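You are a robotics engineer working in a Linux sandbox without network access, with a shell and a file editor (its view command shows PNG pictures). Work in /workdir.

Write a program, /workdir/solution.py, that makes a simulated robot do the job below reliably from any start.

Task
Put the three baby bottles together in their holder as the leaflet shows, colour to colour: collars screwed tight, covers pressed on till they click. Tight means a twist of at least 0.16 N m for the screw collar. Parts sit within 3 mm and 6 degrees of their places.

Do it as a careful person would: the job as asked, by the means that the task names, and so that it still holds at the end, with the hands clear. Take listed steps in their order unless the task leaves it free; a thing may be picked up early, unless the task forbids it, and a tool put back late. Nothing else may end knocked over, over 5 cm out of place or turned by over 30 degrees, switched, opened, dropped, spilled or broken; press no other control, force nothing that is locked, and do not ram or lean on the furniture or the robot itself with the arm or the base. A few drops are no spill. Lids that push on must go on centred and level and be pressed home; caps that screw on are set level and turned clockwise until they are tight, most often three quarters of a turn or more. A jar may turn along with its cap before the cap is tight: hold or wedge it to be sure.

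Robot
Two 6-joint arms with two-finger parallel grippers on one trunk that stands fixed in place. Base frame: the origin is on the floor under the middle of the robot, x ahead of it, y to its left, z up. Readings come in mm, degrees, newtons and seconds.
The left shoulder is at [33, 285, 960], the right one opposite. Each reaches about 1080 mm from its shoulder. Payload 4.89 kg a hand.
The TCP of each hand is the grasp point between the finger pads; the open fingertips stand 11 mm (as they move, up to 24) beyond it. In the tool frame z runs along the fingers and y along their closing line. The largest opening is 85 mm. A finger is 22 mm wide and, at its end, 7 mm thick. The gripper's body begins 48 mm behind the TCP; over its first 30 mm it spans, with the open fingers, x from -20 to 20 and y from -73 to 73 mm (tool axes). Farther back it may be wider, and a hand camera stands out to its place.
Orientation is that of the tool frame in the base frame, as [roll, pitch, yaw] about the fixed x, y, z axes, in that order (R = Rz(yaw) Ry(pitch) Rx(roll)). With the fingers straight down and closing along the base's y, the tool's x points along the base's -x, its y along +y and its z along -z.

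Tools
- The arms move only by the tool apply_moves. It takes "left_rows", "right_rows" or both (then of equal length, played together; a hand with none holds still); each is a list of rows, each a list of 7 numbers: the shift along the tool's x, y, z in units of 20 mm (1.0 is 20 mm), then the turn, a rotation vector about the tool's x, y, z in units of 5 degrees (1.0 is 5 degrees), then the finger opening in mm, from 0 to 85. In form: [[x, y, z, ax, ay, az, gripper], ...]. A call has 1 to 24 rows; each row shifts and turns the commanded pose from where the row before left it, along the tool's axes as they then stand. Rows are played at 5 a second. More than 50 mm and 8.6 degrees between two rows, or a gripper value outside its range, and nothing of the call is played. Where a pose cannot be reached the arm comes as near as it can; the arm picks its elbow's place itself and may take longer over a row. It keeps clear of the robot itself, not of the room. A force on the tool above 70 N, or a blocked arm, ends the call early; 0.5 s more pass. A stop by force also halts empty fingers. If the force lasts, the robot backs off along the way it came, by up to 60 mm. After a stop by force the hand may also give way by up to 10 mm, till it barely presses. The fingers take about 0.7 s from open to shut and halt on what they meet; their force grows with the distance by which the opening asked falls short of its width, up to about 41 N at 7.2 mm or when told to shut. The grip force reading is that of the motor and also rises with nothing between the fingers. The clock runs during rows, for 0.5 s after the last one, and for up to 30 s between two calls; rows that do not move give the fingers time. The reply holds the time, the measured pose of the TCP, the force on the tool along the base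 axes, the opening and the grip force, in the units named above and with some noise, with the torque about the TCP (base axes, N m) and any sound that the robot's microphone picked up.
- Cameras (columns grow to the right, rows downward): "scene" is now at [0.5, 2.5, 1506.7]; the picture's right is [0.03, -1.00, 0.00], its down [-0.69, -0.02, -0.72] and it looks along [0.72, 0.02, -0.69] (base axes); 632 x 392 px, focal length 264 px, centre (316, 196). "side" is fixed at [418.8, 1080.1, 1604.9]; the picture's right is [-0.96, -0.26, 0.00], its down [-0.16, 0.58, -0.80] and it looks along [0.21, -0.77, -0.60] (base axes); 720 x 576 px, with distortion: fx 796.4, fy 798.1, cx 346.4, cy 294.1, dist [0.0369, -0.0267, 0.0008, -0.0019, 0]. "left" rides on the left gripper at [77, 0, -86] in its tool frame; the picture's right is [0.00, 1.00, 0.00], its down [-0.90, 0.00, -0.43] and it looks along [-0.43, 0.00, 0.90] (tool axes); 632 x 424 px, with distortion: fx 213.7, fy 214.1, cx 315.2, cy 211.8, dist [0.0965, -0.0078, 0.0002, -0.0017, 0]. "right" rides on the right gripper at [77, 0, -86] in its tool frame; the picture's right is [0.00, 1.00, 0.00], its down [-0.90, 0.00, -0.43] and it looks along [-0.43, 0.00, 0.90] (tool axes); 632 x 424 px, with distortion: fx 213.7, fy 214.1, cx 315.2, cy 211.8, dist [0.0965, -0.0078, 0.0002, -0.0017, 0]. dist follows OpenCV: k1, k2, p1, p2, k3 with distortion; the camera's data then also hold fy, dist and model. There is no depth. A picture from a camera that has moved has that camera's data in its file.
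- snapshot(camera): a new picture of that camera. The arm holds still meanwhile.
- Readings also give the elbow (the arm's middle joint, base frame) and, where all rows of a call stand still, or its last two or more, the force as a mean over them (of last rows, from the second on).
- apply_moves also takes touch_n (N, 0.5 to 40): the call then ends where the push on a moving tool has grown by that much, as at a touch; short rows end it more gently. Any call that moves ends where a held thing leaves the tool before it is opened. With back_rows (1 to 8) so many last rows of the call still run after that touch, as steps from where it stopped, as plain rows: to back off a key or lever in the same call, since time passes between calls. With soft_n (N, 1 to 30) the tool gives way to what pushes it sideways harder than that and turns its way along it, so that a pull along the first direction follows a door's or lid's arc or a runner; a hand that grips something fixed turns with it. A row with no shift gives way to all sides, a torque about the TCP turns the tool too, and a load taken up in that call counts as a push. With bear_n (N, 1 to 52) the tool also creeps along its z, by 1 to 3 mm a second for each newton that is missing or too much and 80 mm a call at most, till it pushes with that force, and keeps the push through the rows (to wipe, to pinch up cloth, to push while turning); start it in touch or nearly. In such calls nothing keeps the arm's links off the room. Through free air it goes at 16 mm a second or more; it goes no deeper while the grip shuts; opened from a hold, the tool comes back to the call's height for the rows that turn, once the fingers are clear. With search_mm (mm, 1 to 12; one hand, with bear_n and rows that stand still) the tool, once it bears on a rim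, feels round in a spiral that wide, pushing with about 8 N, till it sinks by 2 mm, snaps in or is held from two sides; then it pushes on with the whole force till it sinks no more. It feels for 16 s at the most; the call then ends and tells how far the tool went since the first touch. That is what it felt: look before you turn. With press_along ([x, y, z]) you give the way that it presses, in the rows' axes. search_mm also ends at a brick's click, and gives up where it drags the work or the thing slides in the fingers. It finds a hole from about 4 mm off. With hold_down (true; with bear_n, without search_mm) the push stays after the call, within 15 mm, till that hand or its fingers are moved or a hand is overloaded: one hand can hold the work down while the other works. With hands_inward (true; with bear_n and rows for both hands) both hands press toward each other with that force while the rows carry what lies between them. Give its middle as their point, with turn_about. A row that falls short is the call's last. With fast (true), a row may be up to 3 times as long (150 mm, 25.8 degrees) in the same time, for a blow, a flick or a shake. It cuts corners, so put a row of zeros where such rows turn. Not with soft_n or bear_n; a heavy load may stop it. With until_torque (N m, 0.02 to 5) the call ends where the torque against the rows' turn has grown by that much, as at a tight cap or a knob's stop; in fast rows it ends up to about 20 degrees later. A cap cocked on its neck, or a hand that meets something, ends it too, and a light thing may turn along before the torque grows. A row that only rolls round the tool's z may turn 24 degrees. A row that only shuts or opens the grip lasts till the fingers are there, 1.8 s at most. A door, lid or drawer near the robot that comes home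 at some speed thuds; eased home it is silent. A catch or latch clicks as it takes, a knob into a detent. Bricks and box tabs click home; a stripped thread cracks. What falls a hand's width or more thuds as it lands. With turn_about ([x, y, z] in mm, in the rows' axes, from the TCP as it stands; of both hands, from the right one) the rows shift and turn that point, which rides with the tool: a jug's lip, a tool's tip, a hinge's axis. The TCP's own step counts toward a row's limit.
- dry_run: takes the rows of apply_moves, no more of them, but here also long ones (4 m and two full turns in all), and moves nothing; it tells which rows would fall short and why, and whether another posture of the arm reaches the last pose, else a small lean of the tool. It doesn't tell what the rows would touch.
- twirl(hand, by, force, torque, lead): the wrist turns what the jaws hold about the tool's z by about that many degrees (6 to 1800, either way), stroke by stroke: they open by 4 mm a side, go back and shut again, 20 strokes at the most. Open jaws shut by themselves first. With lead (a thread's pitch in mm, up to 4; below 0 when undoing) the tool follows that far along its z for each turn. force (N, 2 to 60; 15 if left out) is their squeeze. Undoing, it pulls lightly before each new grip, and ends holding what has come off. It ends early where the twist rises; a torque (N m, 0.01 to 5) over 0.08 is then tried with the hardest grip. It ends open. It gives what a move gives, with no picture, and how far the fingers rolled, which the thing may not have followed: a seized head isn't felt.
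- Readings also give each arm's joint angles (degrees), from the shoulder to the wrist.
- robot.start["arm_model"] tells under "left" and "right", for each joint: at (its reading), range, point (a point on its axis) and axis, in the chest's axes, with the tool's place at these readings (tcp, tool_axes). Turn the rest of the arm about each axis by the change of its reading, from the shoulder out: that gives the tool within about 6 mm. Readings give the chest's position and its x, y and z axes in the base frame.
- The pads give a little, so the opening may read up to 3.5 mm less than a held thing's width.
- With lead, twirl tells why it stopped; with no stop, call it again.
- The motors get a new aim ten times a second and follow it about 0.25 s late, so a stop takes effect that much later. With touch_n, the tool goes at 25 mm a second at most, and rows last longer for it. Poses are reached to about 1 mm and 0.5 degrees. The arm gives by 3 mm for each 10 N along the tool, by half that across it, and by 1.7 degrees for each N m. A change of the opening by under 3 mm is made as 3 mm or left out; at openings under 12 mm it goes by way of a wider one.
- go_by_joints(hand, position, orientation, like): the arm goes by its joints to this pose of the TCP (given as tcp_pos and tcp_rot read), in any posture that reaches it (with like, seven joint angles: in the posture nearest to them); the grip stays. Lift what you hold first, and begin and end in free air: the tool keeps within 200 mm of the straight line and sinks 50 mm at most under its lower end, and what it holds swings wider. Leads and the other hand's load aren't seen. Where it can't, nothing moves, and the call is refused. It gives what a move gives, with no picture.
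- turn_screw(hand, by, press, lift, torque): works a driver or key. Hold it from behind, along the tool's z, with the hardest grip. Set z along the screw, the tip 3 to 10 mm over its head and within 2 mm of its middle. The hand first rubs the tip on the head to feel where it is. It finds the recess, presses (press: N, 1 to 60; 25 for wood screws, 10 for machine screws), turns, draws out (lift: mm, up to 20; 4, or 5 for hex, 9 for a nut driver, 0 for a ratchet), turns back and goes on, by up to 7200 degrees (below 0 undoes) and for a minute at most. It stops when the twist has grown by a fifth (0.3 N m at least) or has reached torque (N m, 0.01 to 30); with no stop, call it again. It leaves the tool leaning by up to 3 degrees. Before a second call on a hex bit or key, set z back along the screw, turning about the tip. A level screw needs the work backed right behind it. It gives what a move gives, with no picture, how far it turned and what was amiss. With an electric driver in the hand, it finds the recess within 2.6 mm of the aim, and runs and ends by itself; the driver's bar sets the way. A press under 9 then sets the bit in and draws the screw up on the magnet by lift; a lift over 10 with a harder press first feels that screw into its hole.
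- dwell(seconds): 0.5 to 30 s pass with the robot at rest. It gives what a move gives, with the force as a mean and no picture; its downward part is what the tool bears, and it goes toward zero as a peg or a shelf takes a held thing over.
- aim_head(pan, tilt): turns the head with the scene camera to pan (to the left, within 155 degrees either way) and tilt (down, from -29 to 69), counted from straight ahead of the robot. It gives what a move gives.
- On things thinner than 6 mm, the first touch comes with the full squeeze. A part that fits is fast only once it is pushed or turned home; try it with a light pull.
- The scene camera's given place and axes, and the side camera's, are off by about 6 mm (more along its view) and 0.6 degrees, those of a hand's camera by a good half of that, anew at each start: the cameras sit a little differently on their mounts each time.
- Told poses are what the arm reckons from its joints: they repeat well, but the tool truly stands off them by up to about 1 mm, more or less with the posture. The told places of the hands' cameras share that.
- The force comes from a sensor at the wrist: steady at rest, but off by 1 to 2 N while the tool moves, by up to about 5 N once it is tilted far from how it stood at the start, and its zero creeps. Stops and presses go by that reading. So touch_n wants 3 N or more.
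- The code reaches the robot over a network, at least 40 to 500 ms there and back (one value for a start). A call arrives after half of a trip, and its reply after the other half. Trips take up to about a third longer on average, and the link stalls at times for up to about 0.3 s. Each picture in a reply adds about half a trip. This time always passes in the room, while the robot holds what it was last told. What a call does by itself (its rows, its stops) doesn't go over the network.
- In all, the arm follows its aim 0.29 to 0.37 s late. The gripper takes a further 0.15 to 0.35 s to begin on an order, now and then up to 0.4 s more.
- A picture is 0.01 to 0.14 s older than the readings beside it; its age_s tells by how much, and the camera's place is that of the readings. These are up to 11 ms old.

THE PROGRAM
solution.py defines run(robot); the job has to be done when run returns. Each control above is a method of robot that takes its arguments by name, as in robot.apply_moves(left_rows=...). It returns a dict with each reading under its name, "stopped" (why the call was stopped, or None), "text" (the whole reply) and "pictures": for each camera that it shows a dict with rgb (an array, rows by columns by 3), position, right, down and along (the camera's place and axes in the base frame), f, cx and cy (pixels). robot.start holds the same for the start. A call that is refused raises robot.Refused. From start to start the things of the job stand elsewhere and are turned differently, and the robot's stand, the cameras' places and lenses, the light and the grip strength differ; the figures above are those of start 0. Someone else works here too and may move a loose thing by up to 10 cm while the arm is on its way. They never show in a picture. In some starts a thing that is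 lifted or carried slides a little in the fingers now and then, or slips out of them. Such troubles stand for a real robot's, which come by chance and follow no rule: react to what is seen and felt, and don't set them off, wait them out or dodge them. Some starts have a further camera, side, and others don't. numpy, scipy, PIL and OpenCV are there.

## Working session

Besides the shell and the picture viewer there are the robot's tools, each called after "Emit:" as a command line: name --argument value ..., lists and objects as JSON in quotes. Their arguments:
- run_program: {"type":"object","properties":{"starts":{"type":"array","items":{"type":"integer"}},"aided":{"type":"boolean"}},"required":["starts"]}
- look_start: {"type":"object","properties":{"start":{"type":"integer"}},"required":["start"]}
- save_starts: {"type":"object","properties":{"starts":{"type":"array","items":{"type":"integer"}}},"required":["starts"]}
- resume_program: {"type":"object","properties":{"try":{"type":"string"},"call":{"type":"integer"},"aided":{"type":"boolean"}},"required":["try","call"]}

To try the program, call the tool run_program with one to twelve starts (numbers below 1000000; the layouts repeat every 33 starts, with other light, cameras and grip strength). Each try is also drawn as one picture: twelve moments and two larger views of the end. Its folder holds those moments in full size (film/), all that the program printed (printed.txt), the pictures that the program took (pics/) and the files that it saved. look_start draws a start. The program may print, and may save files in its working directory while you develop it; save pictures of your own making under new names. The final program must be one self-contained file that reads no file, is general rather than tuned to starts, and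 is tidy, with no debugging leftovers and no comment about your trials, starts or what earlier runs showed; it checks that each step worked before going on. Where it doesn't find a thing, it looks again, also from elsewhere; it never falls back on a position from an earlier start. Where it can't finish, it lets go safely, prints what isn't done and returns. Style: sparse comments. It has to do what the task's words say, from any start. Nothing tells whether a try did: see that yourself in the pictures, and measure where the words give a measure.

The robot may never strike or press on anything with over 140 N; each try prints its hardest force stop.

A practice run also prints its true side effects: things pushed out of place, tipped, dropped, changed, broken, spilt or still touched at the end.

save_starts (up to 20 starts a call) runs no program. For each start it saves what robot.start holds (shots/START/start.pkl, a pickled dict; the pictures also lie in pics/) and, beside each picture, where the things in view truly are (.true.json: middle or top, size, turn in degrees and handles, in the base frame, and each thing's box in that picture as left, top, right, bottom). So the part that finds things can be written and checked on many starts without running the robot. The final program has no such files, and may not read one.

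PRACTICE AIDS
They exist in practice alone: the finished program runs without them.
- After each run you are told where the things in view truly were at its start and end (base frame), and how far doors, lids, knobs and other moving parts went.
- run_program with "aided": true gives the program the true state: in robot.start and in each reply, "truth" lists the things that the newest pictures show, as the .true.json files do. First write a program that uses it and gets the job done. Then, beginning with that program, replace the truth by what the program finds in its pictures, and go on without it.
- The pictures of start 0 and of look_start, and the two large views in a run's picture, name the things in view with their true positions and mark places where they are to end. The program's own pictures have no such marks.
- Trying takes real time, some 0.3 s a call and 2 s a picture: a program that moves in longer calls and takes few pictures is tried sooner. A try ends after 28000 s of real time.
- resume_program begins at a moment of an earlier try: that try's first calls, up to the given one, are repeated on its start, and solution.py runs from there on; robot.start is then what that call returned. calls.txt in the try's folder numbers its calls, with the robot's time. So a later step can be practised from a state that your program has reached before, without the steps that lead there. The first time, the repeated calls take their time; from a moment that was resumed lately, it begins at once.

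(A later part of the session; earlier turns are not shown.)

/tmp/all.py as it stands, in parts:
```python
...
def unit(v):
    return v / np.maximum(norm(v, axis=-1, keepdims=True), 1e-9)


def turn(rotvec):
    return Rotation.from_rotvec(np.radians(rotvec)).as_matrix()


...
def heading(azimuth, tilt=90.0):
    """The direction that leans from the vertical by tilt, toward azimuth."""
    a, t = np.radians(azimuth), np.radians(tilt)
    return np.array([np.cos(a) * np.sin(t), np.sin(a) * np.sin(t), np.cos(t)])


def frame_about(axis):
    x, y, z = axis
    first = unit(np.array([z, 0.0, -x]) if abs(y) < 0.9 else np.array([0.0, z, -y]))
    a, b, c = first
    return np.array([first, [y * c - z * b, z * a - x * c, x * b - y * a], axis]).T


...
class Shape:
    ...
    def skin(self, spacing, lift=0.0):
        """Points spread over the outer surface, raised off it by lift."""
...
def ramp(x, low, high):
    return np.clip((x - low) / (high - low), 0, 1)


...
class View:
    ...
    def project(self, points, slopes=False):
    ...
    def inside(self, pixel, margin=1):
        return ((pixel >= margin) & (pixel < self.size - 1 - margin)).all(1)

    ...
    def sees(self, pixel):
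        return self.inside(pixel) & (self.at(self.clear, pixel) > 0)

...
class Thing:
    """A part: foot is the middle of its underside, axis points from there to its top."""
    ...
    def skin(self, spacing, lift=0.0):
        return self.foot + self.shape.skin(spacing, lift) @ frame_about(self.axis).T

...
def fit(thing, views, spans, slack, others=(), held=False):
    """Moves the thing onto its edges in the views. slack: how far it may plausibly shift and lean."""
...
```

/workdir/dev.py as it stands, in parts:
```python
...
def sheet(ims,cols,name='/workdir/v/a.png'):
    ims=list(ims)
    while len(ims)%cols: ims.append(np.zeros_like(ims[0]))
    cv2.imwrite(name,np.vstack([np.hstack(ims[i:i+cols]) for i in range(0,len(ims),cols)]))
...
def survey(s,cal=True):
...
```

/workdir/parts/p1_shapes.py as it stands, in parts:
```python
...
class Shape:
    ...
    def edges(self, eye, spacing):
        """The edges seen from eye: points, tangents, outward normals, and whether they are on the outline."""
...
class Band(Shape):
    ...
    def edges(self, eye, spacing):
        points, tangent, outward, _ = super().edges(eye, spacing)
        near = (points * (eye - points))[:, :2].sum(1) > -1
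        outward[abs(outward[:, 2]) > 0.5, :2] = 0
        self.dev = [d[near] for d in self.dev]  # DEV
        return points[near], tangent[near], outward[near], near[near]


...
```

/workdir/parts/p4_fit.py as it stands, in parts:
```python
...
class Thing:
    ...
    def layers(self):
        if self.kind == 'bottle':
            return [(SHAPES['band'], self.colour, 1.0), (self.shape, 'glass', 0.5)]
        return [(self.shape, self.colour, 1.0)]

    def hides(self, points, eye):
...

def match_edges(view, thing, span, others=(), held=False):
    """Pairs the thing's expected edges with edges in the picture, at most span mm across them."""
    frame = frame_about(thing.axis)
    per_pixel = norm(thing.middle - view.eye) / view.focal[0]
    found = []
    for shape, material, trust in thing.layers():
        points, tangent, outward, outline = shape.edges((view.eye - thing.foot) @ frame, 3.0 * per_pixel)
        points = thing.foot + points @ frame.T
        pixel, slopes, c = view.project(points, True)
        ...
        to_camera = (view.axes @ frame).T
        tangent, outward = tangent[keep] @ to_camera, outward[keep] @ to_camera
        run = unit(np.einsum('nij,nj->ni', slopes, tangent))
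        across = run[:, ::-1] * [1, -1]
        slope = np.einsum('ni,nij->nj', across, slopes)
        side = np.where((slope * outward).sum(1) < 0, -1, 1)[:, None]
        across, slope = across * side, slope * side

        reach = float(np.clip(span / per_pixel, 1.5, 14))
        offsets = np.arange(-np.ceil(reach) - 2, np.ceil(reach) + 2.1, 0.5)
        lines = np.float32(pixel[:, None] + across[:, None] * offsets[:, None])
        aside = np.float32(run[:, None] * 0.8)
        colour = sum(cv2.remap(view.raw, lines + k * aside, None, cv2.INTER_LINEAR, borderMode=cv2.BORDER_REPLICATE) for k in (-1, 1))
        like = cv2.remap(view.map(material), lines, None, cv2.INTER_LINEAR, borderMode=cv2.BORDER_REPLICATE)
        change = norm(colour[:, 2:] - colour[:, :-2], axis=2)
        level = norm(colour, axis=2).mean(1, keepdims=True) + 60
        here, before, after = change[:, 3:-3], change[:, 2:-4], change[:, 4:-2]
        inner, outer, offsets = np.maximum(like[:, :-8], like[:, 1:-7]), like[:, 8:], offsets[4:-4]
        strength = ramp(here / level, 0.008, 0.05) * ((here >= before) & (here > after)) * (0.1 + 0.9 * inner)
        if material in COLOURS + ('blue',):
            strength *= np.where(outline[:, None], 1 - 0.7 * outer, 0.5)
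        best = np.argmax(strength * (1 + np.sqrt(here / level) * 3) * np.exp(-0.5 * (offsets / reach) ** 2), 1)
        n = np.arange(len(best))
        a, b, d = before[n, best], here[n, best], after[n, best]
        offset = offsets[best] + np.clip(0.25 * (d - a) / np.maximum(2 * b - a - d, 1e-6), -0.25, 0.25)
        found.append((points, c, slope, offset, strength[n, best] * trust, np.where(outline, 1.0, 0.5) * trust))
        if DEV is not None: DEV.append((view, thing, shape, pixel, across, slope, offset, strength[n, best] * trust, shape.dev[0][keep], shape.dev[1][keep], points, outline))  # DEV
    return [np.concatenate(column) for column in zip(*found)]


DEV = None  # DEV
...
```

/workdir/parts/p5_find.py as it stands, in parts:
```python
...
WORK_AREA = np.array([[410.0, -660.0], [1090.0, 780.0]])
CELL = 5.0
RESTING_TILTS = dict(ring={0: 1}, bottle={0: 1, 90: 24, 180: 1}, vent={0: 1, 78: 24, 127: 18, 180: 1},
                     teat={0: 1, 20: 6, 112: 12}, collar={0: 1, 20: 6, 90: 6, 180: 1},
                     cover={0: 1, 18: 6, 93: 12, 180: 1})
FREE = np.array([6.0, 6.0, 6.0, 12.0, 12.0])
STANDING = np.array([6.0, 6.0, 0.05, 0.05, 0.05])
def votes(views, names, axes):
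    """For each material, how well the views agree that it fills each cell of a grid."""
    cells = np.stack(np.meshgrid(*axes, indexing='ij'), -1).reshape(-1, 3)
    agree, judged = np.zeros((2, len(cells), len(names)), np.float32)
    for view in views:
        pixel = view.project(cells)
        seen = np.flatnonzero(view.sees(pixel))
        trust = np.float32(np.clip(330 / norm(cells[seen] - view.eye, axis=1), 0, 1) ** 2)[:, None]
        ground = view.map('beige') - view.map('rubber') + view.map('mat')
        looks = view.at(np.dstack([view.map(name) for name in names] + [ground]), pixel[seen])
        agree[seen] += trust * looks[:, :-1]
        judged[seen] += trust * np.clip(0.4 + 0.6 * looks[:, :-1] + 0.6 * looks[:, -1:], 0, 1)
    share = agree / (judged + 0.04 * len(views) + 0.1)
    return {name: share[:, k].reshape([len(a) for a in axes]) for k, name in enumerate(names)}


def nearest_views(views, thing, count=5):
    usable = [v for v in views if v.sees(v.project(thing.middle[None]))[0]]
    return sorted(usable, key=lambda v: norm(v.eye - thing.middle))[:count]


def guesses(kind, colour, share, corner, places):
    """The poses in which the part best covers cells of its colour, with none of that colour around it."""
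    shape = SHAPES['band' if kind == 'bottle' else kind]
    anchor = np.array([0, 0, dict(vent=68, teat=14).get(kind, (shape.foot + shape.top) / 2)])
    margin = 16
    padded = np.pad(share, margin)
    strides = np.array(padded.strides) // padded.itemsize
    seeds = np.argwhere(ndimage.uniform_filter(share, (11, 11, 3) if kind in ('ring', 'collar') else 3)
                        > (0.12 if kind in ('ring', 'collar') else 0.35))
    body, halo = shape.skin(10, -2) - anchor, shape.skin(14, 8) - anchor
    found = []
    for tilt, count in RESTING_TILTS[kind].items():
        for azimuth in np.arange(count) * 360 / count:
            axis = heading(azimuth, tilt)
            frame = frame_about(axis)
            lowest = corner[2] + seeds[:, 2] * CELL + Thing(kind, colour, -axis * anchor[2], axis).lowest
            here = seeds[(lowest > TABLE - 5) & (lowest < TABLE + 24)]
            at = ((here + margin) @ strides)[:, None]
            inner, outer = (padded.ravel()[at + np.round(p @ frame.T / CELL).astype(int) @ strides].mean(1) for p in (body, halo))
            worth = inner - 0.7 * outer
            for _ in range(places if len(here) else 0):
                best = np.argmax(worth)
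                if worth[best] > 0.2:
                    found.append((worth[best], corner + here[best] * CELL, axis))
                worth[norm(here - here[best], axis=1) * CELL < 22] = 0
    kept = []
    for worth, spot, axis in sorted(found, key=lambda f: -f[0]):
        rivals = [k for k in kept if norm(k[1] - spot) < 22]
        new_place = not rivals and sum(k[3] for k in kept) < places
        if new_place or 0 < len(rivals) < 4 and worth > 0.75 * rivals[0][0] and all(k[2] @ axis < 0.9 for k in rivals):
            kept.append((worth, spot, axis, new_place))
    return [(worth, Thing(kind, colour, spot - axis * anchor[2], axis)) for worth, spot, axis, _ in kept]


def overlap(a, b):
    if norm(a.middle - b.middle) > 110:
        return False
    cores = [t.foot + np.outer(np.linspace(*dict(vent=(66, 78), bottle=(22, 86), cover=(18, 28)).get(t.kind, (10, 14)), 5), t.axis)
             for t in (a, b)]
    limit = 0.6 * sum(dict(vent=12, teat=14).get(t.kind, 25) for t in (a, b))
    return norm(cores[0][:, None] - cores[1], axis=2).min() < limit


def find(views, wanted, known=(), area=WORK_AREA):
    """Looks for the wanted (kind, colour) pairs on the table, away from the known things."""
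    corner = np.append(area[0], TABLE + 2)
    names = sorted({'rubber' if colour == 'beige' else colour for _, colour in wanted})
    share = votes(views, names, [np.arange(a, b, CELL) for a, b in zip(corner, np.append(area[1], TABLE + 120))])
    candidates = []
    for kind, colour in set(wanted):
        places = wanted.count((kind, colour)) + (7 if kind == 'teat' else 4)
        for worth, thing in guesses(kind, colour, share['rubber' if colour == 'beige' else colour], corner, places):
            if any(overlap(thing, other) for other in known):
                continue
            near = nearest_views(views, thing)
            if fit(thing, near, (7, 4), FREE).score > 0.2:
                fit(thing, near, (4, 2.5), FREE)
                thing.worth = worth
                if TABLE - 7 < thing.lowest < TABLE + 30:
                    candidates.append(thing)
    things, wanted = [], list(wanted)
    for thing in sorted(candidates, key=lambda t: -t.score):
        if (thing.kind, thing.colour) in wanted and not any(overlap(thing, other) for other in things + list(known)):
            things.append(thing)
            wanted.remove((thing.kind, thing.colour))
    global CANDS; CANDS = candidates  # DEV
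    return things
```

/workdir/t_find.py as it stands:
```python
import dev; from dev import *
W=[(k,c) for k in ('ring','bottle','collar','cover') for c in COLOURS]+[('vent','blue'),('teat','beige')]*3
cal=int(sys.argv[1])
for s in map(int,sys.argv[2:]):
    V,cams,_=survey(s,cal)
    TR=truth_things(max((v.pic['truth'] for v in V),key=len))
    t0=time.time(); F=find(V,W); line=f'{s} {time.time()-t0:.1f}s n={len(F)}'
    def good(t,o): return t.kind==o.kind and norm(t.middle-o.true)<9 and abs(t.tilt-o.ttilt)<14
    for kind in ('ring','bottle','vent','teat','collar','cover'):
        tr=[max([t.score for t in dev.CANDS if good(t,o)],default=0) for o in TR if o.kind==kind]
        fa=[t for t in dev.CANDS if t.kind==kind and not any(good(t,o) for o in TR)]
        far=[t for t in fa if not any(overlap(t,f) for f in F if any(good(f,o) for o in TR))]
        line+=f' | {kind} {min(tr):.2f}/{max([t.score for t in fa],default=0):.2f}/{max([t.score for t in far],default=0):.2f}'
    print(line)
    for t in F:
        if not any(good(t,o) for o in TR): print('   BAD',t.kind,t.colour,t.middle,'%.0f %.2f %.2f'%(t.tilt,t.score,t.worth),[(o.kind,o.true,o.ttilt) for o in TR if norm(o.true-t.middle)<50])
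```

View /workdir/v/a.png

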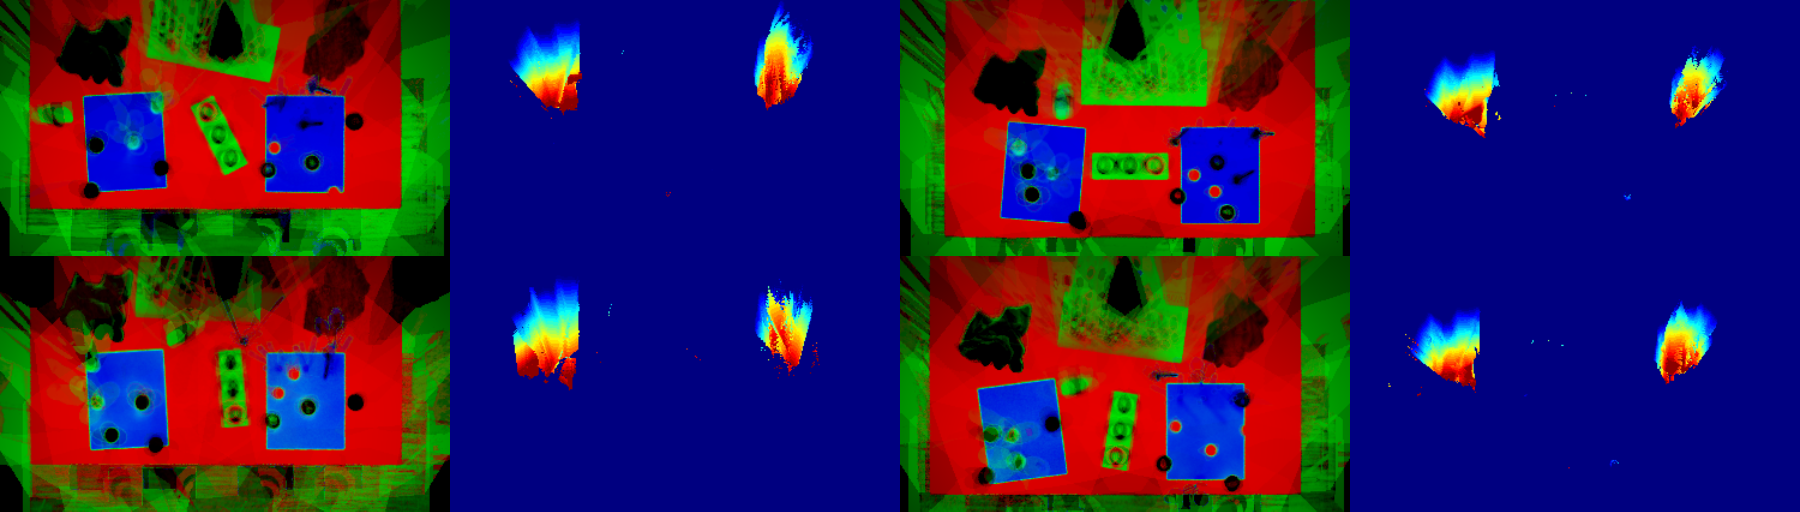

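View /workdir/v/b.png

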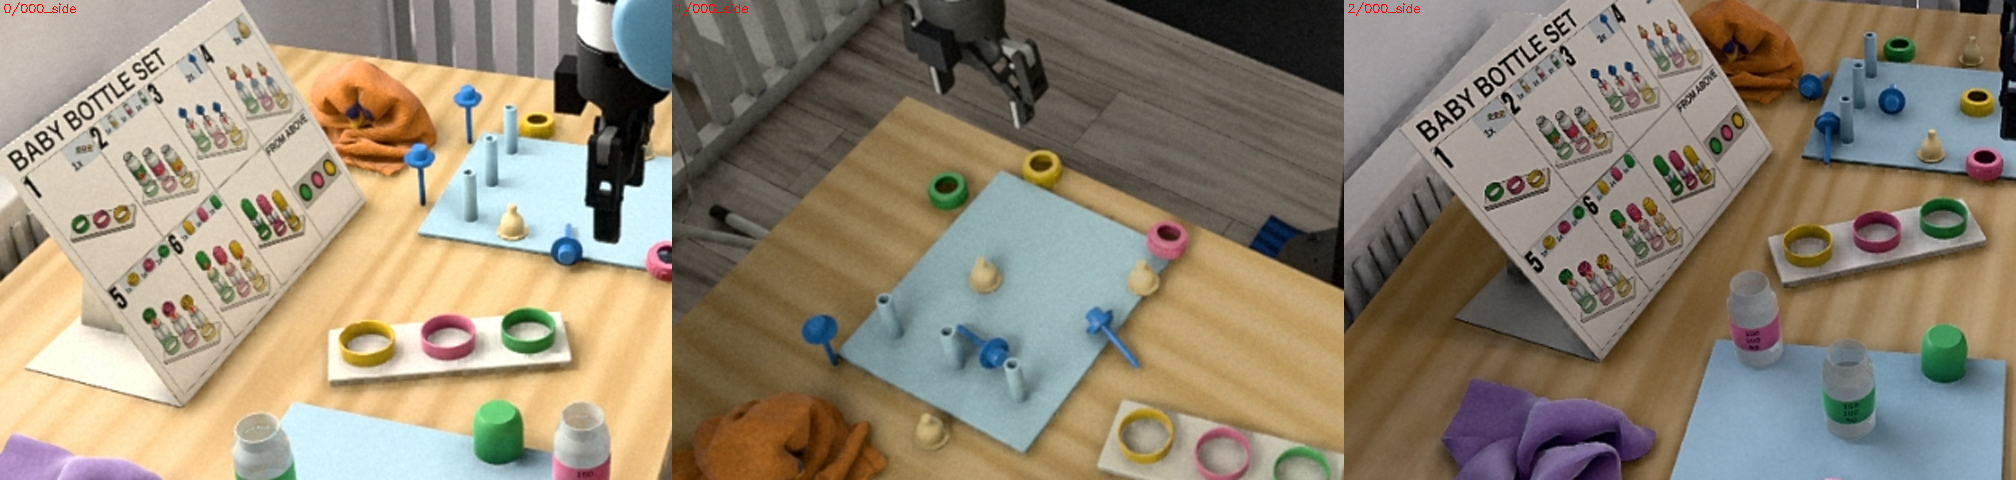

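```bash
cd /workdir && python - <<'E'
s=open('parts/p5_find.py').read()
a=s.index("def nearest_views"); b=s.index("def overlap")
s=s[:a]+'''def nearest_views(views, thing, count=5):
    usable = [v for v in views if v.sees(v.project(thing.middle[None]))[0]]
    return sorted(usable, key=lambda v: norm(v.eye - thing.middle))[:count]


class Table:
    """Height maps of what stays put: mats, pegs, cloths and the leaflet."""
    CORNER, STEP, SIZE = np.array([360.0, -780.0]), 2.0, (470, 850)
    MAT_SIZE, LEAFLET_WIDTH, LEAFLET_TOP, LEAFLET_LEAN = (320, 260), 420, 1012, 0.42

    def __init__(self, views):
        axes = [c + np.arange(n) * self.STEP for c, n in zip(self.CORNER, self.SIZE)]
        self.spots = np.stack(np.meshgrid(*axes, indexing='ij'), -1)
        share = votes(views, ['mat', 'glass', 'beige', 'cloth'], [axes[0][::2], axes[1][::2], [MAT - 3]])
        share = {name: cv2.resize(s[..., 0], self.SIZE[::-1]) for name, s in share.items()}
        self.ground = np.full(self.SIZE, TABLE, np.float32)
        self.pegs = []
        for _ in range(2):
            middle, yaw = self.rectangle(share['mat'] * (self.ground == TABLE), self.MAT_SIZE)
            self.ground[self.covered(middle, yaw, self.MAT_SIZE)] = MAT
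            pegs = [Thing('peg', 'mat', np.append(middle, MAT) + turn(UP * yaw) @ [110, y, 0]) for y in (-100, 0, 100)]
            for peg in pegs:
                fit(peg, nearest_views(views, peg), (7, 4, 2), STANDING)
            self.pegs = max(self.pegs, pegs, key=lambda row: sum(peg.score for peg in row))

        near = self.spots[..., 0] > 780
        middle, yaw = self.rectangle(share['glass'] * near, (60, self.LEAFLET_WIDTH), open_back=True)
        self.leaflet = middle, yaw  # DEV
        behind, aside = np.moveaxis((self.spots - middle) @ turn(UP * yaw)[:2, :2], -1, 0)
        board = np.minimum(TABLE + (behind + 33) / self.LEAFLET_LEAN, self.LEAFLET_TOP)
        board[abs(aside) > self.LEAFLET_WIDTH / 2 + 8] = 0
        cloth = ndimage.binary_closing(ndimage.binary_opening(share['cloth'] > 0.4, iterations=3), iterations=6) & near
        self.heaps = np.where(cloth, TABLE + np.minimum(15 + 1.5 * self.STEP * ndimage.distance_transform_edt(cloth), 95), 0)
        self.fixed = np.float32(np.maximum.reduce([self.ground, board, self.heaps]))
        top = ndimage.binary_fill_holes(ndimage.binary_opening(share['beige'] + share['mat'] > 0.6, iterations=3))
        self.inland = ndimage.distance_transform_edt(ndimage.binary_closing(top, iterations=20)) * self.STEP

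    def rectangle(self, share, size, open_back=False):
        """Where a rectangle of that size best outlines a patch of the map."""
        reach = int(np.hypot(*size) / 2 / self.STEP) + 12
        grid = np.stack(np.mgrid[-reach:reach + 1, -reach:reach + 1], -1) * self.STEP
        found = []
        for yaw in np.arange(-20, 20.1, 1.0):
            local = grid @ turn(UP * yaw)[:2, :2]
            beyond = (abs(local) - np.divide(size, 2)).max(-1)
            kernel = -np.sign(beyond) * np.clip(1 - abs(beyond) / 20, 0, 1) * ~(open_back & (local[..., 0] > size[0] / 2 - 20))
            response = cv2.filter2D(share, -1, np.float32(kernel), borderType=cv2.BORDER_CONSTANT)
            found.append((response.max(), yaw, self.spots.reshape(-1, 2)[response.argmax()]))
        _, yaw, middle = max(found, key=lambda f: f[0])
        return middle, yaw

    def covered(self, middle, yaw, size):
        return (abs((self.spots - middle[:2]) @ turn(UP * yaw)[:2, :2]) <= np.divide(size, 2)).all(-1)

    def at(self, heights, points):
        i = np.clip((points[..., 0] - self.CORNER[0]) / self.STEP + 0.5, 0, self.SIZE[0] - 1).astype(int)
        j = np.clip((points[..., 1] - self.CORNER[1]) / self.STEP + 0.5, 0, self.SIZE[1] - 1).astype(int)
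        return heights[i, j]


def guesses(kind, colour, share, corner, places, table, raised):
    """The poses in which the part best covers cells of its colour, with none of that colour around it."""
    shape = SHAPES['band' if kind == 'bottle' else kind]
    anchor = np.array([0, 0, dict(vent=68, teat=14).get(kind, (shape.foot + shape.top) / 2)])
    margin = 16
    padded = np.pad(share, margin)
    strides = np.array(padded.strides) // padded.itemsize
    seeds = np.argwhere(ndimage.uniform_filter(share, (3, 3, 3) if kind in ('vent', 'teat') else (11, 11, 3)) > 0.12)
    spots = corner + seeds * CELL
    ground = np.full(len(seeds), PLATE) if kind == 'ring' else table.at(table.ground, spots)
    body, halo = shape.skin(10, -2) - anchor, shape.skin(14, 8) - anchor
    found = []
    for tilt, count in RESTING_TILTS[kind].items():
        for azimuth in np.arange(count) * 360 / count:
            axis = heading(azimuth, tilt)
            frame = frame_about(axis)
            lowest = spots[:, 2] + Thing(kind, colour, -axis * anchor[2], axis).lowest
            rest = ground if tilt in (0, 180) else TABLE + 3
            resting = (lowest > rest - 4) & (lowest < rest + 5 + raised)
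            here = spots[resting]
            at = ((seeds[resting] + margin) @ strides)[:, None]
            inner, outer = (padded.ravel()[at + np.round(p @ frame.T / CELL).astype(int) @ strides].mean(1) for p in (body, halo))
            worth = (inner - 0.7 * outer) * (1.15 if tilt == 0 else 1)
            for _ in range(places if len(here) else 0):
                best = np.argmax(worth)
                if worth[best] > 0.12:
                    found.append((worth[best], here[best], axis))
                worth[norm(here - here[best], axis=1) < 22] = 0
    kept = []
    for worth, spot, axis in sorted(found, key=lambda f: -f[0]):
        rivals = [k for k in kept if norm(k[1] - spot) < 22]
        new_place = not rivals and sum(k[3] for k in kept) < places
        alike = [k for k in rivals if k[2] @ axis > 0.96]
        if new_place or rivals and not alike and (axis[2] == 1 or len(rivals) < 4 and worth > 0.8 * rivals[0][0]):
            kept.append((worth, spot, axis, new_place))
    return [(worth, Thing(kind, colour, spot - axis * anchor[2], axis)) for worth, spot, axis, _ in kept]


def plausible(thing, table):
    """From 0 to 1: whether the thing rests on the table or a mat in a way that it could stay in."""
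    if thing.kind == 'ring':
        return 1.0
    corners = thing.shape.corner[thing.shape.convex]
    around = np.linspace(0, 2 * np.pi, 24, endpoint=False)
    rims = np.array([(r * np.cos(a), r * np.sin(a), z) for r, z in corners for a in around])
    points = np.vstack([thing.foot + rims @ frame_about(thing.axis).T, thing.skin(5)])
    gap = points[:, 2] - table.at(table.ground, points)
    touching = np.float32(points[gap < max(gap.min(), 0) + 1.5, :2])
    balance_point = thing.foot + thing.axis * dict(vent=62, teat=12).get(thing.kind, thing.shape.top / 2)
    overhang = -cv2.pointPolygonTest(cv2.convexHull(touching), tuple(balance_point[:2]), True)
    sunk = ramp(TABLE - points[:, 2].min(), 3, 9)
    return float((1 - 0.25 * ramp(gap.min(), 3, 8)) * (1 - 0.25 * ramp(overhang, 3, 8)) * (1 - sunk))


'''+s[b:]
a=s.index("def find(views")
s=s[:a]+'''def find(views, wanted, table, known=(), area=WORK_AREA, raised=0):
    """Looks for the wanted (kind, colour) pairs on the table, away from the known things."""
    corner = np.append(area[0], TABLE + 2)
    names = sorted({'rubber' if colour == 'beige' else colour for _, colour in wanted})
    share = votes(views, names, [np.arange(a, b, CELL) for a, b in zip(corner, np.append(area[1], TABLE + 115))])
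    candidates = []
    for kind, colour in sorted(set(wanted)):
        places = wanted.count((kind, colour)) + (7 if kind == 'teat' else 4)
        for worth, thing in guesses(kind, colour, share['rubber' if colour == 'beige' else colour], corner, places, table, raised):
            if any(overlap(thing, other) for other in known) or table.at(table.fixed, thing.middle) > thing.middle[2] + 40:
                continue
            near = nearest_views(views, thing)
            if fit(thing, near, (8, 5), [6, 6, 0.3, 1, 1] if thing.axis[2] == 1 else FREE / 3).score > 0.15:
                fit(thing, near, (5, 3, 2), FREE)
                thing.score *= plausible(thing, table)
                thing.worth = worth
                candidates.append(thing)
    things, wanted = [], list(wanted)
    for thing in sorted(candidates, key=lambda t: -t.score):
        if (thing.kind, thing.colour) in wanted and not any(overlap(thing, other) for other in things + list(known)):
            things.append(thing)
            wanted.remove((thing.kind, thing.colour))
    global CANDS; CANDS = candidates  # DEV
    return things

'''
s=s.replace("""        looks = view.at(np.dstack([view.map(name) for name in names] + [ground]), pixel[seen])
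        agree[seen] += trust * looks[:, :-1]
        judged[seen] += trust * np.clip(0.4 + 0.6 * looks[:, :-1] + 0.6 * looks[:, -1:], 0, 1)
""","""        against = 0.4 + 0.6 * ground - 0.25 * view.map('glass')
        looks = view.at(np.dstack([view.map(name) for name in names] + [against]), pixel[seen])
        agree[seen] += trust * looks[:, :-1]
        judged[seen] += trust * np.maximum(looks[:, :-1], looks[:, -1:])
""")
open('parts/p5_find.py','w').write(s)
s=open('t_find.py').read()
s=s.replace("t0=time.time(); F=find(V,W); line=f'{s} {time.time()-t0:.1f}s n={len(F)}'","t0=time.time(); tab=Table(V); t1=time.time(); F=find(V,W,tab); line=f'{s} {t1-t0:.1f}s {time.time()-t1:.1f}s n={len(F)}'\n    if cal: print('   pegs',[(p.foot[:2].round(),round(p.score,2)) for p in tab.pegs],tab.leaflet)")
open('t_find.py','w').write(s)
E
export OMP_NUM_THREADS=1 OPENBLAS_NUM_THREADS=1 && (python t_find.py 1 0 1 2 4 5 6 > /tmp/a.txt &  python t_find.py 1 7 8 9 10 11 12 13 > /tmp/b.txt; wait); cat /tmp/a.txt /tmp/b.txt | sed 's/array//g; s/np.float64//g'
```

```text
   pegs [(([ 877., -367.]), (0.22)), (([ 868., -271.]), (0.79)), (([ 876., -170.]), (0.2))] (([810., 218.]), (0.0))
0 3.7s 9.9s n=13 | ring 0.00/0.22/0.00 | bottle 0.00/0.19/0.00 | vent 0.00/0.22/0.22 | teat 0.89/0.76/0.38 | collar 0.54/0.48/0.28 | cover 0.69/0.42/0.16
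   BAD vent blue [480.3  210.7  754.68] 78 0.22 0.37 []
   pegs [(([ 777., -321.]), (0.25)), (([ 771., -220.]), (0.76)), (([ 778., -118.]), (0.25))] (([936., 138.]), (2.0))
1 3.5s 9.9s n=16 | ring 0.56/0.23/0.00 | bottle 0.00/0.20/0.00 | vent 0.69/0.28/0.00 | teat 0.71/0.75/0.33 | collar 0.57/0.34/0.00 | cover 0.66/0.38/0.22
   pegs [(([ 878., -318.]), (0.2)), (([ 874., -220.]), (0.65)), (([ 882., -122.]), (0.31))] (([1046.,  100.]), (-12.0))
2 3.0s 11.2s n=17 | ring 0.65/0.24/0.00 | bottle 0.00/0.53/0.00 | vent 0.47/0.34/0.19 | teat 0.85/0.70/0.39 | collar 0.70/0.48/0.00 | cover 0.81/0.40/0.00
   pegs [(([ 780., -357.]), (0.27)), (([ 773., -256.]), (0.79)), (([ 780., -155.]), (0.24))] (([926.,  40.]), (-5.0))
4 3.2s 10.4s n=15 | ring 0.65/0.21/0.00 | bottle 0.00/0.20/0.00 | vent 0.76/0.29/0.18 | teat 0.92/0.88/0.38 | collar 0.59/0.42/0.15 | cover 0.75/0.38/0.20
   pegs [(([ 776., -367.]), (0.3)), (([ 774., -269.]), (0.4)), (([ 776., -171.]), (0.25))] (([928., -16.]), (-1.0))
5 3.0s 10.6s n=16 | ring 0.61/0.21/0.00 | bottle 0.00/0.52/0.00 | vent 0.69/0.25/0.17 | teat 0.82/0.72/0.41 | collar 0.65/0.48/0.14 | cover 0.80/0.49/0.00
   pegs [(([ 781., -268.]), (0.32)), (([ 773., -170.]), (0.46)), (([773., -69.]), (0.23))] (([942.,  88.]), (6.0))
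6 3.3s 10.0s n=17 | ring 0.44/0.23/0.00 | bottle 0.00/0.20/0.00 | vent 0.73/0.24/0.17 | teat 0.91/0.76/0.37 | collar 0.69/0.35/0.00 | cover 0.82/0.50/0.00
   pegs [(([ 878., -319.]), (0.26)), (([ 871., -222.]), (0.72)), (([ 878., -120.]), (0.2))] (([ 810., -146.]), (0.0))
7 4.0s 9.6s n=15 | ring 0.00/0.20/0.00 | bottle 0.00/0.18/0.18 | vent 0.00/0.19/0.19 | teat 0.00/0.81/0.67 | collar 0.73/0.60/0.28 | cover 0.69/0.43/0.32
   BAD teat beige [ 591.31 -201.39  762.72] 22 0.67 0.49 [('teat', ([ 583., -202.,  760.]), 0)]
   BAD teat beige [ 995.   -368.3   750.55] 114 0.42 0.24 []
   BAD vent blue [ 559.57 -166.79  775.77] 132 0.19 0.41 [('teat', ([ 583., -202.,  760.]), 0)]
   BAD vent blue [560.56 301.83 774.28] 131 0.17 0.40 []
   BAD vent blue [535.36 306.04 772.58] 122 0.16 0.34 []
   pegs [(([ 874., -270.]), (0.15)), (([ 870., -172.]), (0.43)), (([876., -73.]), (0.19))] (([810.,  42.]), (0.0))
8 3.3s 9.3s n=15 | ring 0.00/0.18/0.00 | bottle 0.00/0.33/0.00 | vent 0.00/0.37/0.37 | teat 0.54/0.80/0.29 | collar 0.00/0.34/0.17 | cover 0.76/0.38/0.38
   BAD vent blue [ 846.37 -313.9   775.78] 125 0.37 0.53 [('vent', ([ 849., -313.,  757.]), 70)]
   BAD vent blue [540.31 327.33 771.91] 127 0.19 0.38 []
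   BAD collar yellow [797.31  34.93 763.92] 16 0.16 0.35 [('ring', ([804.88,  37.88, 761.  ]), 0)]
   pegs [(([ 777., -316.]), (0.26)), (([ 770., -221.]), (0.74)), (([ 776., -119.]), (0.26))] (([950.,  64.]), (-8.0))
9 3.2s 10.1s n=16 | ring 0.62/0.22/0.00 | bottle 0.00/0.53/0.00 | vent 0.66/0.25/0.20 | teat 0.95/0.91/0.38 | collar 0.70/0.43/0.19 | cover 0.70/0.44/0.18
   pegs [(([ 826., -369.]), (0.27)), (([ 821., -272.]), (0.75)), (([ 824., -169.]), (0.18))] (([994.,  78.]), (-10.0))
10 3.2s 11.3s n=16 | ring 0.64/0.25/0.00 | bottle 0.00/0.20/0.00 | vent 0.52/0.27/0.19 | teat 0.86/0.78/0.46 | collar 0.73/0.45/0.15 | cover 0.77/0.48/0.14
   pegs [(([ 775., -418.]), (0.26)), (([ 771., -320.]), (0.7)), (([ 779., -219.]), (0.33))] (([948., -26.]), (-11.0))
11 3.1s 9.9s n=16 | ring 0.55/0.22/0.00 | bottle 0.00/0.21/0.00 | vent 0.72/0.29/0.00 | teat 0.95/0.89/0.30 | collar 0.77/0.35/0.18 | cover 0.77/0.40/0.23
   pegs [(([ 776., -318.]), (0.27)), (([ 771., -220.]), (0.18)), (([ 775., -117.]), (0.29))] (([946.,   8.]), (0.0))
12 3.0s 10.6s n=17 | ring 0.62/0.22/0.00 | bottle 0.00/0.58/0.00 | vent 0.76/0.28/0.21 | teat 1.07/0.90/0.40 | collar 0.66/0.37/0.21 | cover 0.81/0.42/0.21
   pegs [(([ 826., -368.]), (0.25)), (([ 820., -271.]), (0.76)), (([ 821., -167.]), (0.31))] (([810., 240.]), (0.0))
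13 3.3s 9.6s n=15 | ring 0.00/0.17/0.00 | bottle 0.00/0.41/0.00 | vent 0.40/0.26/0.18 | teat 0.00/0.66/0.66 | collar 0.76/0.35/0.00 | cover 0.00/0.51/0.15
   BAD teat beige [ 686.55 -141.32  763.48] 29 0.66 0.50 [('teat', ([ 689., -128.,  765.]), 19)]
```

```bash
cd /workdir && python - <<'E'
import dev; from dev import *
V,cams,T=survey(4)
tab=Table(V)
for t in T:
    if t.kind=='bottle':
        ax=[t.foot[0]+np.arange(-60,61,5.),t.foot[1]+np.arange(-60,61,5.),np.arange(742,855,5.)]
        sh=votes(V,[t.colour],ax)[t.colour]
        print(t.colour,t.foot); print((sh[:,12,::2].T[::-1]*10).astype(int))
        g=guesses('bottle',t.colour,sh,np.array([a[0] for a in ax]),3,tab,0)
        print([(round(float(w),2),x.foot,round(x.tilt)) for w,x in g])
        print(fit(t,nearest_views(V,t),(5,3,2),FREE).score, plausible(t,tab))
        break
mid=tab.pegs[1].foot
for dy in (-90,90):
    for dx in (0,):
        p=Thing('peg','mat',mid+[dx,dy,0]); fit(p,nearest_views(V,p),(7,4,2),STANDING); print(p.foot-mid,p.score)
p=tab.pegs[1]; fit(p,nearest_views(V,p),(3,2),[5,5,5,.1,.1]); print(p.foot)
E
```

```text
green [517.6  379.76 745.43]
[[0 0 0 0 0 0 0 0 0 0 0 0 0 0 0 0 0 0 1 0 0 0 0 0 0]
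 [0 0 0 0 0 0 0 0 0 0 0 0 0 0 0 0 0 0 1 0 0 0 0 0 1]
 [0 0 0 0 0 0 0 0 0 0 0 0 0 0 0 0 0 0 1 0 0 0 2 2 1]
 [0 0 0 0 0 0 0 0 0 0 0 0 0 0 0 0 0 0 0 0 1 1 1 1 1]
 [0 0 0 0 0 0 0 0 0 0 0 0 0 0 0 0 0 0 3 1 1 1 1 1 0]
 [0 0 0 0 0 0 0 0 0 0 0 0 0 0 0 0 0 6 3 1 1 1 0 0 0]
 [0 0 0 0 0 0 0 0 0 0 0 0 0 0 0 3 6 8 2 1 0 0 0 0 0]
 [0 0 0 0 0 0 0 3 0 0 0 0 0 2 5 7 7 8 1 0 0 0 0 0 0]
 [0 0 0 0 0 0 0 3 4 0 0 1 4 5 7 8 8 8 0 0 0 0 0 0 0]
 [0 0 0 0 0 1 1 1 5 6 7 7 8 8 8 8 7 5 0 0 0 0 0 0 0]
 [0 0 0 0 0 2 2 2 7 8 8 8 8 8 8 7 4 0 0 0 0 0 0 0 0]
 [0 0 0 0 0 0 2 4 6 6 8 8 8 7 6 4 0 0 0 0 0 0 0 0 0]]
[(0.38, array([490.78, 411.58, 767.  ]), 90), (0.37, array([540.1 , 340.79, 767.  ]), 90), (0.37, array([529.24, 423.23, 767.  ]), 90), (0.36, array([505.95, 336.29, 767.  ]), 90), (0.27, array([522.6 , 374.76, 747.  ]), 0), (0.2, array([484.13, 343.11, 767.  ]), 90), (0.19, array([571.57, 377.26, 772.  ]), 90)]
0.5871954230685342 1.0
[  0.87 -86.12  -0.  ] 0.6891982775767959
[-0.95 85.95 -0.  ] 0.726178242588331
[ 772.98 -256.25  746.1 ]
```

```bash
cd /workdir && python - <<'E'
s=open('parts/p4_fit.py').read()
a=s.index("def match_edges"); b=s.index("        reach = float(np.clip")
s=s[:a]+'''def expected_edges(view, thing, others=(), held=False):
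    """Where the thing's edges should show: for each layer, its material and weight, then arrays over the edge points."""
    frame = frame_about(thing.axis)
    per_pixel = norm(thing.middle - view.eye) / view.focal[0]
    for shape, material, trust in thing.layers():
        points, tangent, outward, outline = shape.edges((view.eye - thing.foot) @ frame, 3.0 * per_pixel)
        points = thing.foot + points @ frame.T
        pixel, slopes, c = view.project(points, True)
        keep = view.inside(pixel, 3) if held else view.sees(pixel)
        for other in others:
            if keep.any():
                keep[keep] = ~other.hides(points[keep], view.eye)
        if keep.sum() < 4:
            continue
        to_camera = (view.axes @ frame).T
        run = unit(np.einsum('nij,nj->ni', slopes[keep], tangent[keep] @ to_camera))
        across = run[:, ::-1] * [1, -1]
        slope = np.einsum('ni,nij->nj', across, slopes[keep])
        side = np.where((slope * (outward[keep] @ to_camera)).sum(1) < 0, -1, 1)[:, None]
        yield material, trust, points[keep], c[keep], pixel[keep], slopes[keep], across * side, slope * side, outline[keep]


def slide(thing, views, reach, others=()):
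    """Shifts the thing over the table to where its outline best parts its colour from the background."""
    steps = np.arange(-reach, reach + 1, 2.0)
    shifts = np.stack(np.meshgrid(steps, steps, 0.0), -1).reshape(-1, 3)
    worth = np.zeros(len(shifts))
    for view in views:
        for material, trust, _, _, pixel, slopes, across, _, outline in expected_edges(view, thing, others):
            like = view.map('rubber' if material == 'beige' else material)
            moved = pixel[outline, None] + np.einsum('nij,mj->nmi', slopes[outline], shifts @ view.axes.T)
            for side in (-1, 1):
                looks = view.at(like, (moved + 2 * side * across[outline, None]).reshape(-1, 2))
                worth -= side * trust * looks.reshape(-1, len(shifts)).sum(0)
    thing.foot = thing.foot + shifts[np.argmax(worth - 0.01 * norm(shifts, axis=1))]


def match_edges(view, thing, span, others=(), held=False):
    """Pairs the thing's expected edges with edges in the picture, at most span mm across them."""
    per_pixel = norm(thing.middle - view.eye) / view.focal[0]
    found = []
    for material, trust, points, c, pixel, _, across, slope, outline in expected_edges(view, thing, others, held):
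'''+s[b:]
s=s.replace("aside = np.float32(run[:, None] * 0.8)","aside = np.float32(across[:, None, ::-1] * [0.8, -0.8])")
s=s.replace("DEV.append((view, thing, shape, pixel, across, slope, offset, strength[n, best] * trust, shape.dev[0][keep], shape.dev[1][keep], points, outline))","DEV.append((view, thing, None, pixel, across, slope, offset, strength[n, best] * trust))")
open('parts/p4_fit.py','w').write(s)
s=open('parts/p1_shapes.py').read()
s=''.join(l for l in s.splitlines(True) if '# DEV' not in l)
open('parts/p1_shapes.py','w').write(s)
s=open('parts/p5_find.py').read()
s=s.replace("for y in (-100, 0, 100)","for y in (-86, 0, 86)")
s=s.replace("""        near = self.spots[..., 0] > 780
        middle, yaw = self.rectangle(share['glass'] * near,""","""        paper = (share['glass'] - share['beige']) * (self.ground == TABLE)
        middle, yaw = self.rectangle(paper,""")
s=s.replace("iterations=6) & near","iterations=6)")
s=s.replace("""            found.append((response.max(), yaw,""","""            response *= self.spots[..., 0] > 600
            found.append((response.max(), yaw,""")
s=s.replace("""            if fit(thing, near, (8, 5), [6""","""            slide(thing, near, 12)
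            if fit(thing, near, (5, 3), [6""")
open('parts/p5_find.py','w').write(s)
s=open('t_find.py').read()
s=s.replace("if cal: print('   pegs',[(p.foot[:2].round(),round(p.score,2)) for p in tab.pegs],tab.leaflet)","line+=' pegs %.2f leaf %d,%d,%d'%(min(p.score for p in tab.pegs),*tab.leaflet[0],tab.leaflet[1])")
open('t_find.py','w').write(s)
E
cat > tf.sh <<'E'
export OMP_NUM_THREADS=1 OPENBLAS_NUM_THREADS=1; python t_find.py $1 0 1 2 4 5 6 > /tmp/a.txt 2>&1 &  python t_find.py $1 7 8 9 10 11 12 13 > /tmp/b.txt 2>&1; wait; cat /tmp/a.txt /tmp/b.txt | sed 's/array//g; s/np.float64//g'
E
bash tf.sh 1
```

```text
0 3.7s 14.7s n=16 pegs 0.69 leaf 632,-192,1 | ring 0.54/0.21/0.00 | bottle 0.00/0.19/0.00 | vent 0.00/0.21/0.21 | teat 0.00/0.50/0.28 | collar 0.54/0.47/0.00 | cover 0.69/0.42/0.16
   BAD teat beige [ 590.04 -284.77  753.11] 111 0.28 0.22 [('teat', ([ 585., -248.,  760.]), 0), ('collar', ([ 595., -326.,  755.]), 14)]
   BAD teat beige [922.69  84.88 757.71] 111 0.24 0.26 [('ring', ([891.16,  97.6 , 761.  ]), 0)]
   BAD vent blue [503.61 174.82 770.49] 123 0.21 0.35 []
   BAD vent blue [464.86 296.93 780.35] 178 0.20 0.37 []
   BAD vent blue [528.29 302.81 772.67] 126 0.19 0.37 []
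1 3.8s 11.1s n=13 pegs 0.39 leaf 738,18,13 | ring 0.00/0.23/0.00 | bottle 0.00/0.18/0.18 | vent 0.69/0.28/0.12 | teat 0.42/0.74/0.29 | collar 0.57/0.34/0.00 | cover 0.66/0.37/0.20
2 3.3s 14.0s n=17 pegs 0.63 leaf 1046,98,-12 | ring 0.65/0.24/0.00 | bottle 0.00/0.53/0.00 | vent 0.47/0.36/0.19 | teat 0.84/0.70/0.39 | collar 0.69/0.49/0.00 | cover 0.81/0.45/0.00
4 3.3s 14.1s n=15 pegs 0.35 leaf 926,40,-4 | ring 0.65/0.21/0.00 | bottle 0.00/0.19/0.00 | vent 0.76/0.29/0.19 | teat 0.91/0.89/0.37 | collar 0.59/0.41/0.14 | cover 0.76/0.39/0.17
5 3.3s 13.8s n=16 pegs 0.40 leaf 928,-14,-1 | ring 0.61/0.21/0.00 | bottle 0.00/0.51/0.00 | vent 0.70/0.26/0.16 | teat 0.82/0.72/0.40 | collar 0.65/0.35/0.14 | cover 0.81/0.48/0.00
6 3.1s 13.0s n=17 pegs 0.40 leaf 942,88,6 | ring 0.44/0.24/0.00 | bottle 0.00/0.22/0.00 | vent 0.73/0.25/0.18 | teat 0.91/0.75/0.36 | collar 0.69/0.35/0.00 | cover 0.82/0.44/0.00
7 3.4s 10.2s n=12 pegs 0.61 leaf 636,-144,-1 | ring 0.00/0.19/0.00 | bottle 0.00/0.43/0.00 | vent 0.00/0.19/0.19 | teat 0.00/0.74/0.38 | collar 0.00/0.35/0.00 | cover 0.69/0.43/0.16
   BAD teat beige [1036.58 -387.84  753.11] 115 0.38 0.28 []
   BAD teat beige [ 794.29 -374.84  758.68] 110 0.27 0.29 [('collar', ([ 761., -385.,  750.]), 0)]
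   BAD vent blue [ 561.05 -169.62  770.43] 129 0.19 0.41 [('teat', ([ 583., -202.,  760.]), 0)]
   BAD vent blue [ 495.21 -144.51  773.31] 129 0.16 0.33 []
   BAD vent blue [548.73 258.08 771.12] 126 0.16 0.31 []
8 3.3s 11.9s n=13 pegs 0.43 leaf 792,40,12 | ring 0.00/0.21/0.00 | bottle 0.00/0.39/0.00 | vent 0.00/0.37/0.37 | teat 0.54/0.80/0.30 | collar 0.00/0.40/0.24 | cover 0.77/0.38/0.19
   BAD vent blue [ 846.31 -313.9   775.96] 125 0.37 0.53 [('vent', ([ 849., -313.,  757.]), 70)]
   BAD vent blue [538.45 327.75 773.09] 129 0.18 0.38 []
9 3.6s 13.1s n=16 pegs 0.69 leaf 952,64,-8 | ring 0.62/0.22/0.00 | bottle 0.00/0.53/0.00 | vent 0.66/0.26/0.20 | teat 0.95/0.92/0.35 | collar 0.70/0.50/0.18 | cover 0.70/0.44/0.17
10 3.0s 14.7s n=16 pegs 0.37 leaf 994,78,-10 | ring 0.65/0.25/0.00 | bottle 0.00/0.24/0.00 | vent 0.52/0.30/0.20 | teat 0.86/0.76/0.40 | collar 0.73/0.49/0.15 | cover 0.76/0.45/0.15
11 3.2s 13.5s n=16 pegs 0.31 leaf 948,-26,-11 | ring 0.55/0.19/0.00 | bottle 0.00/0.21/0.00 | vent 0.73/0.31/0.15 | teat 0.95/0.90/0.31 | collar 0.77/0.35/0.15 | cover 0.77/0.40/0.21
12 3.2s 13.9s n=17 pegs 0.18 leaf 946,8,0 | ring 0.63/0.22/0.00 | bottle 0.00/0.59/0.00 | vent 0.75/0.28/0.21 | teat 1.06/0.91/0.40 | collar 0.68/0.37/0.21 | cover 0.81/0.41/0.21
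13 3.3s 8.4s n=13 pegs 0.31 leaf 622,162,20 | ring 0.00/0.18/0.00 | bottle 0.00/0.41/0.00 | vent 0.40/0.26/0.19 | teat 0.56/0.57/0.57 | collar 0.75/0.29/0.23 | cover 0.00/0.52/0.15
   BAD teat beige [ 690.82 -137.93  765.14] 15 0.57 0.49 [('teat', ([ 689., -128.,  765.]), 19)]
   BAD cover yellow [771.81 450.9  778.78] 177 0.15 0.33 [('bottle', ([771., 450., 799.]), 0)]
```

```bash
cd /workdir && python - <<'E'
import dev; from dev import *
ims=[]
for s in (0,1,7,8,13,4):
    V,cams,T=survey(s)
    xs=np.arange(400,1250,4.);ys=np.arange(-700,800,4.)
    sh=votes(V,['mat','glass','beige'],[xs,ys,[744.]])
    im=np.uint8(np.dstack([sh['mat'][...,0],sh['glass'][...,0],sh['beige'][...,0]])*255)[::-1,::-1]
    ims+= [cv2.resize(im,None,fx=1.5,fy=1.5)]
sheet(ims,3)
tab=Table(V)
for t in T:
    if t.kind=='bottle':
        ax=[t.foot[0]+np.arange(-60,61,5.),t.foot[1]+np.arange(-60,61,5.),np.arange(742,855,5.)]
        sh=votes(V,[t.colour],ax)[t.colour]
        g=guesses('bottle',t.colour,sh,np.array([a[0] for a in ax]),3,tab,0)
        for w,x in g:
            if x.tilt==0:
                near=nearest_views(V,x); print(t.foot,x.foot,end=' '); slide(x,near,12); print(x.foot,end=' '); fit(x,near,(5,3),[6,6,.3,1,1]); print(x.foot,x.score,overlap(x,t),tab.at(tab.fixed,x.middle))
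E
```

```text
[517.6  379.76 745.43] [522.6  374.76 747.  ] [518.6  378.76 747.  ] [517.2  379.58 746.46] 0.5590029303220693 True 748.0
[713.02 234.87 746.08] [713.02 234.87 747.  ] [713.02 234.87 747.  ] [712.91 234.75 746.78] 0.5414663617781943 True 748.0
[713.02 234.87 746.08] [703.02 254.87 747.  ] [709.02 242.87 747.  ] [710.96 238.62 746.98] 0.241330248629717 True 748.0
[704.44 354.93 745.93] [704.44 354.93 747.  ] [704.44 354.93 747.  ] [704.25 354.76 746.8 ] 0.5609613099623867 True 748.0
```

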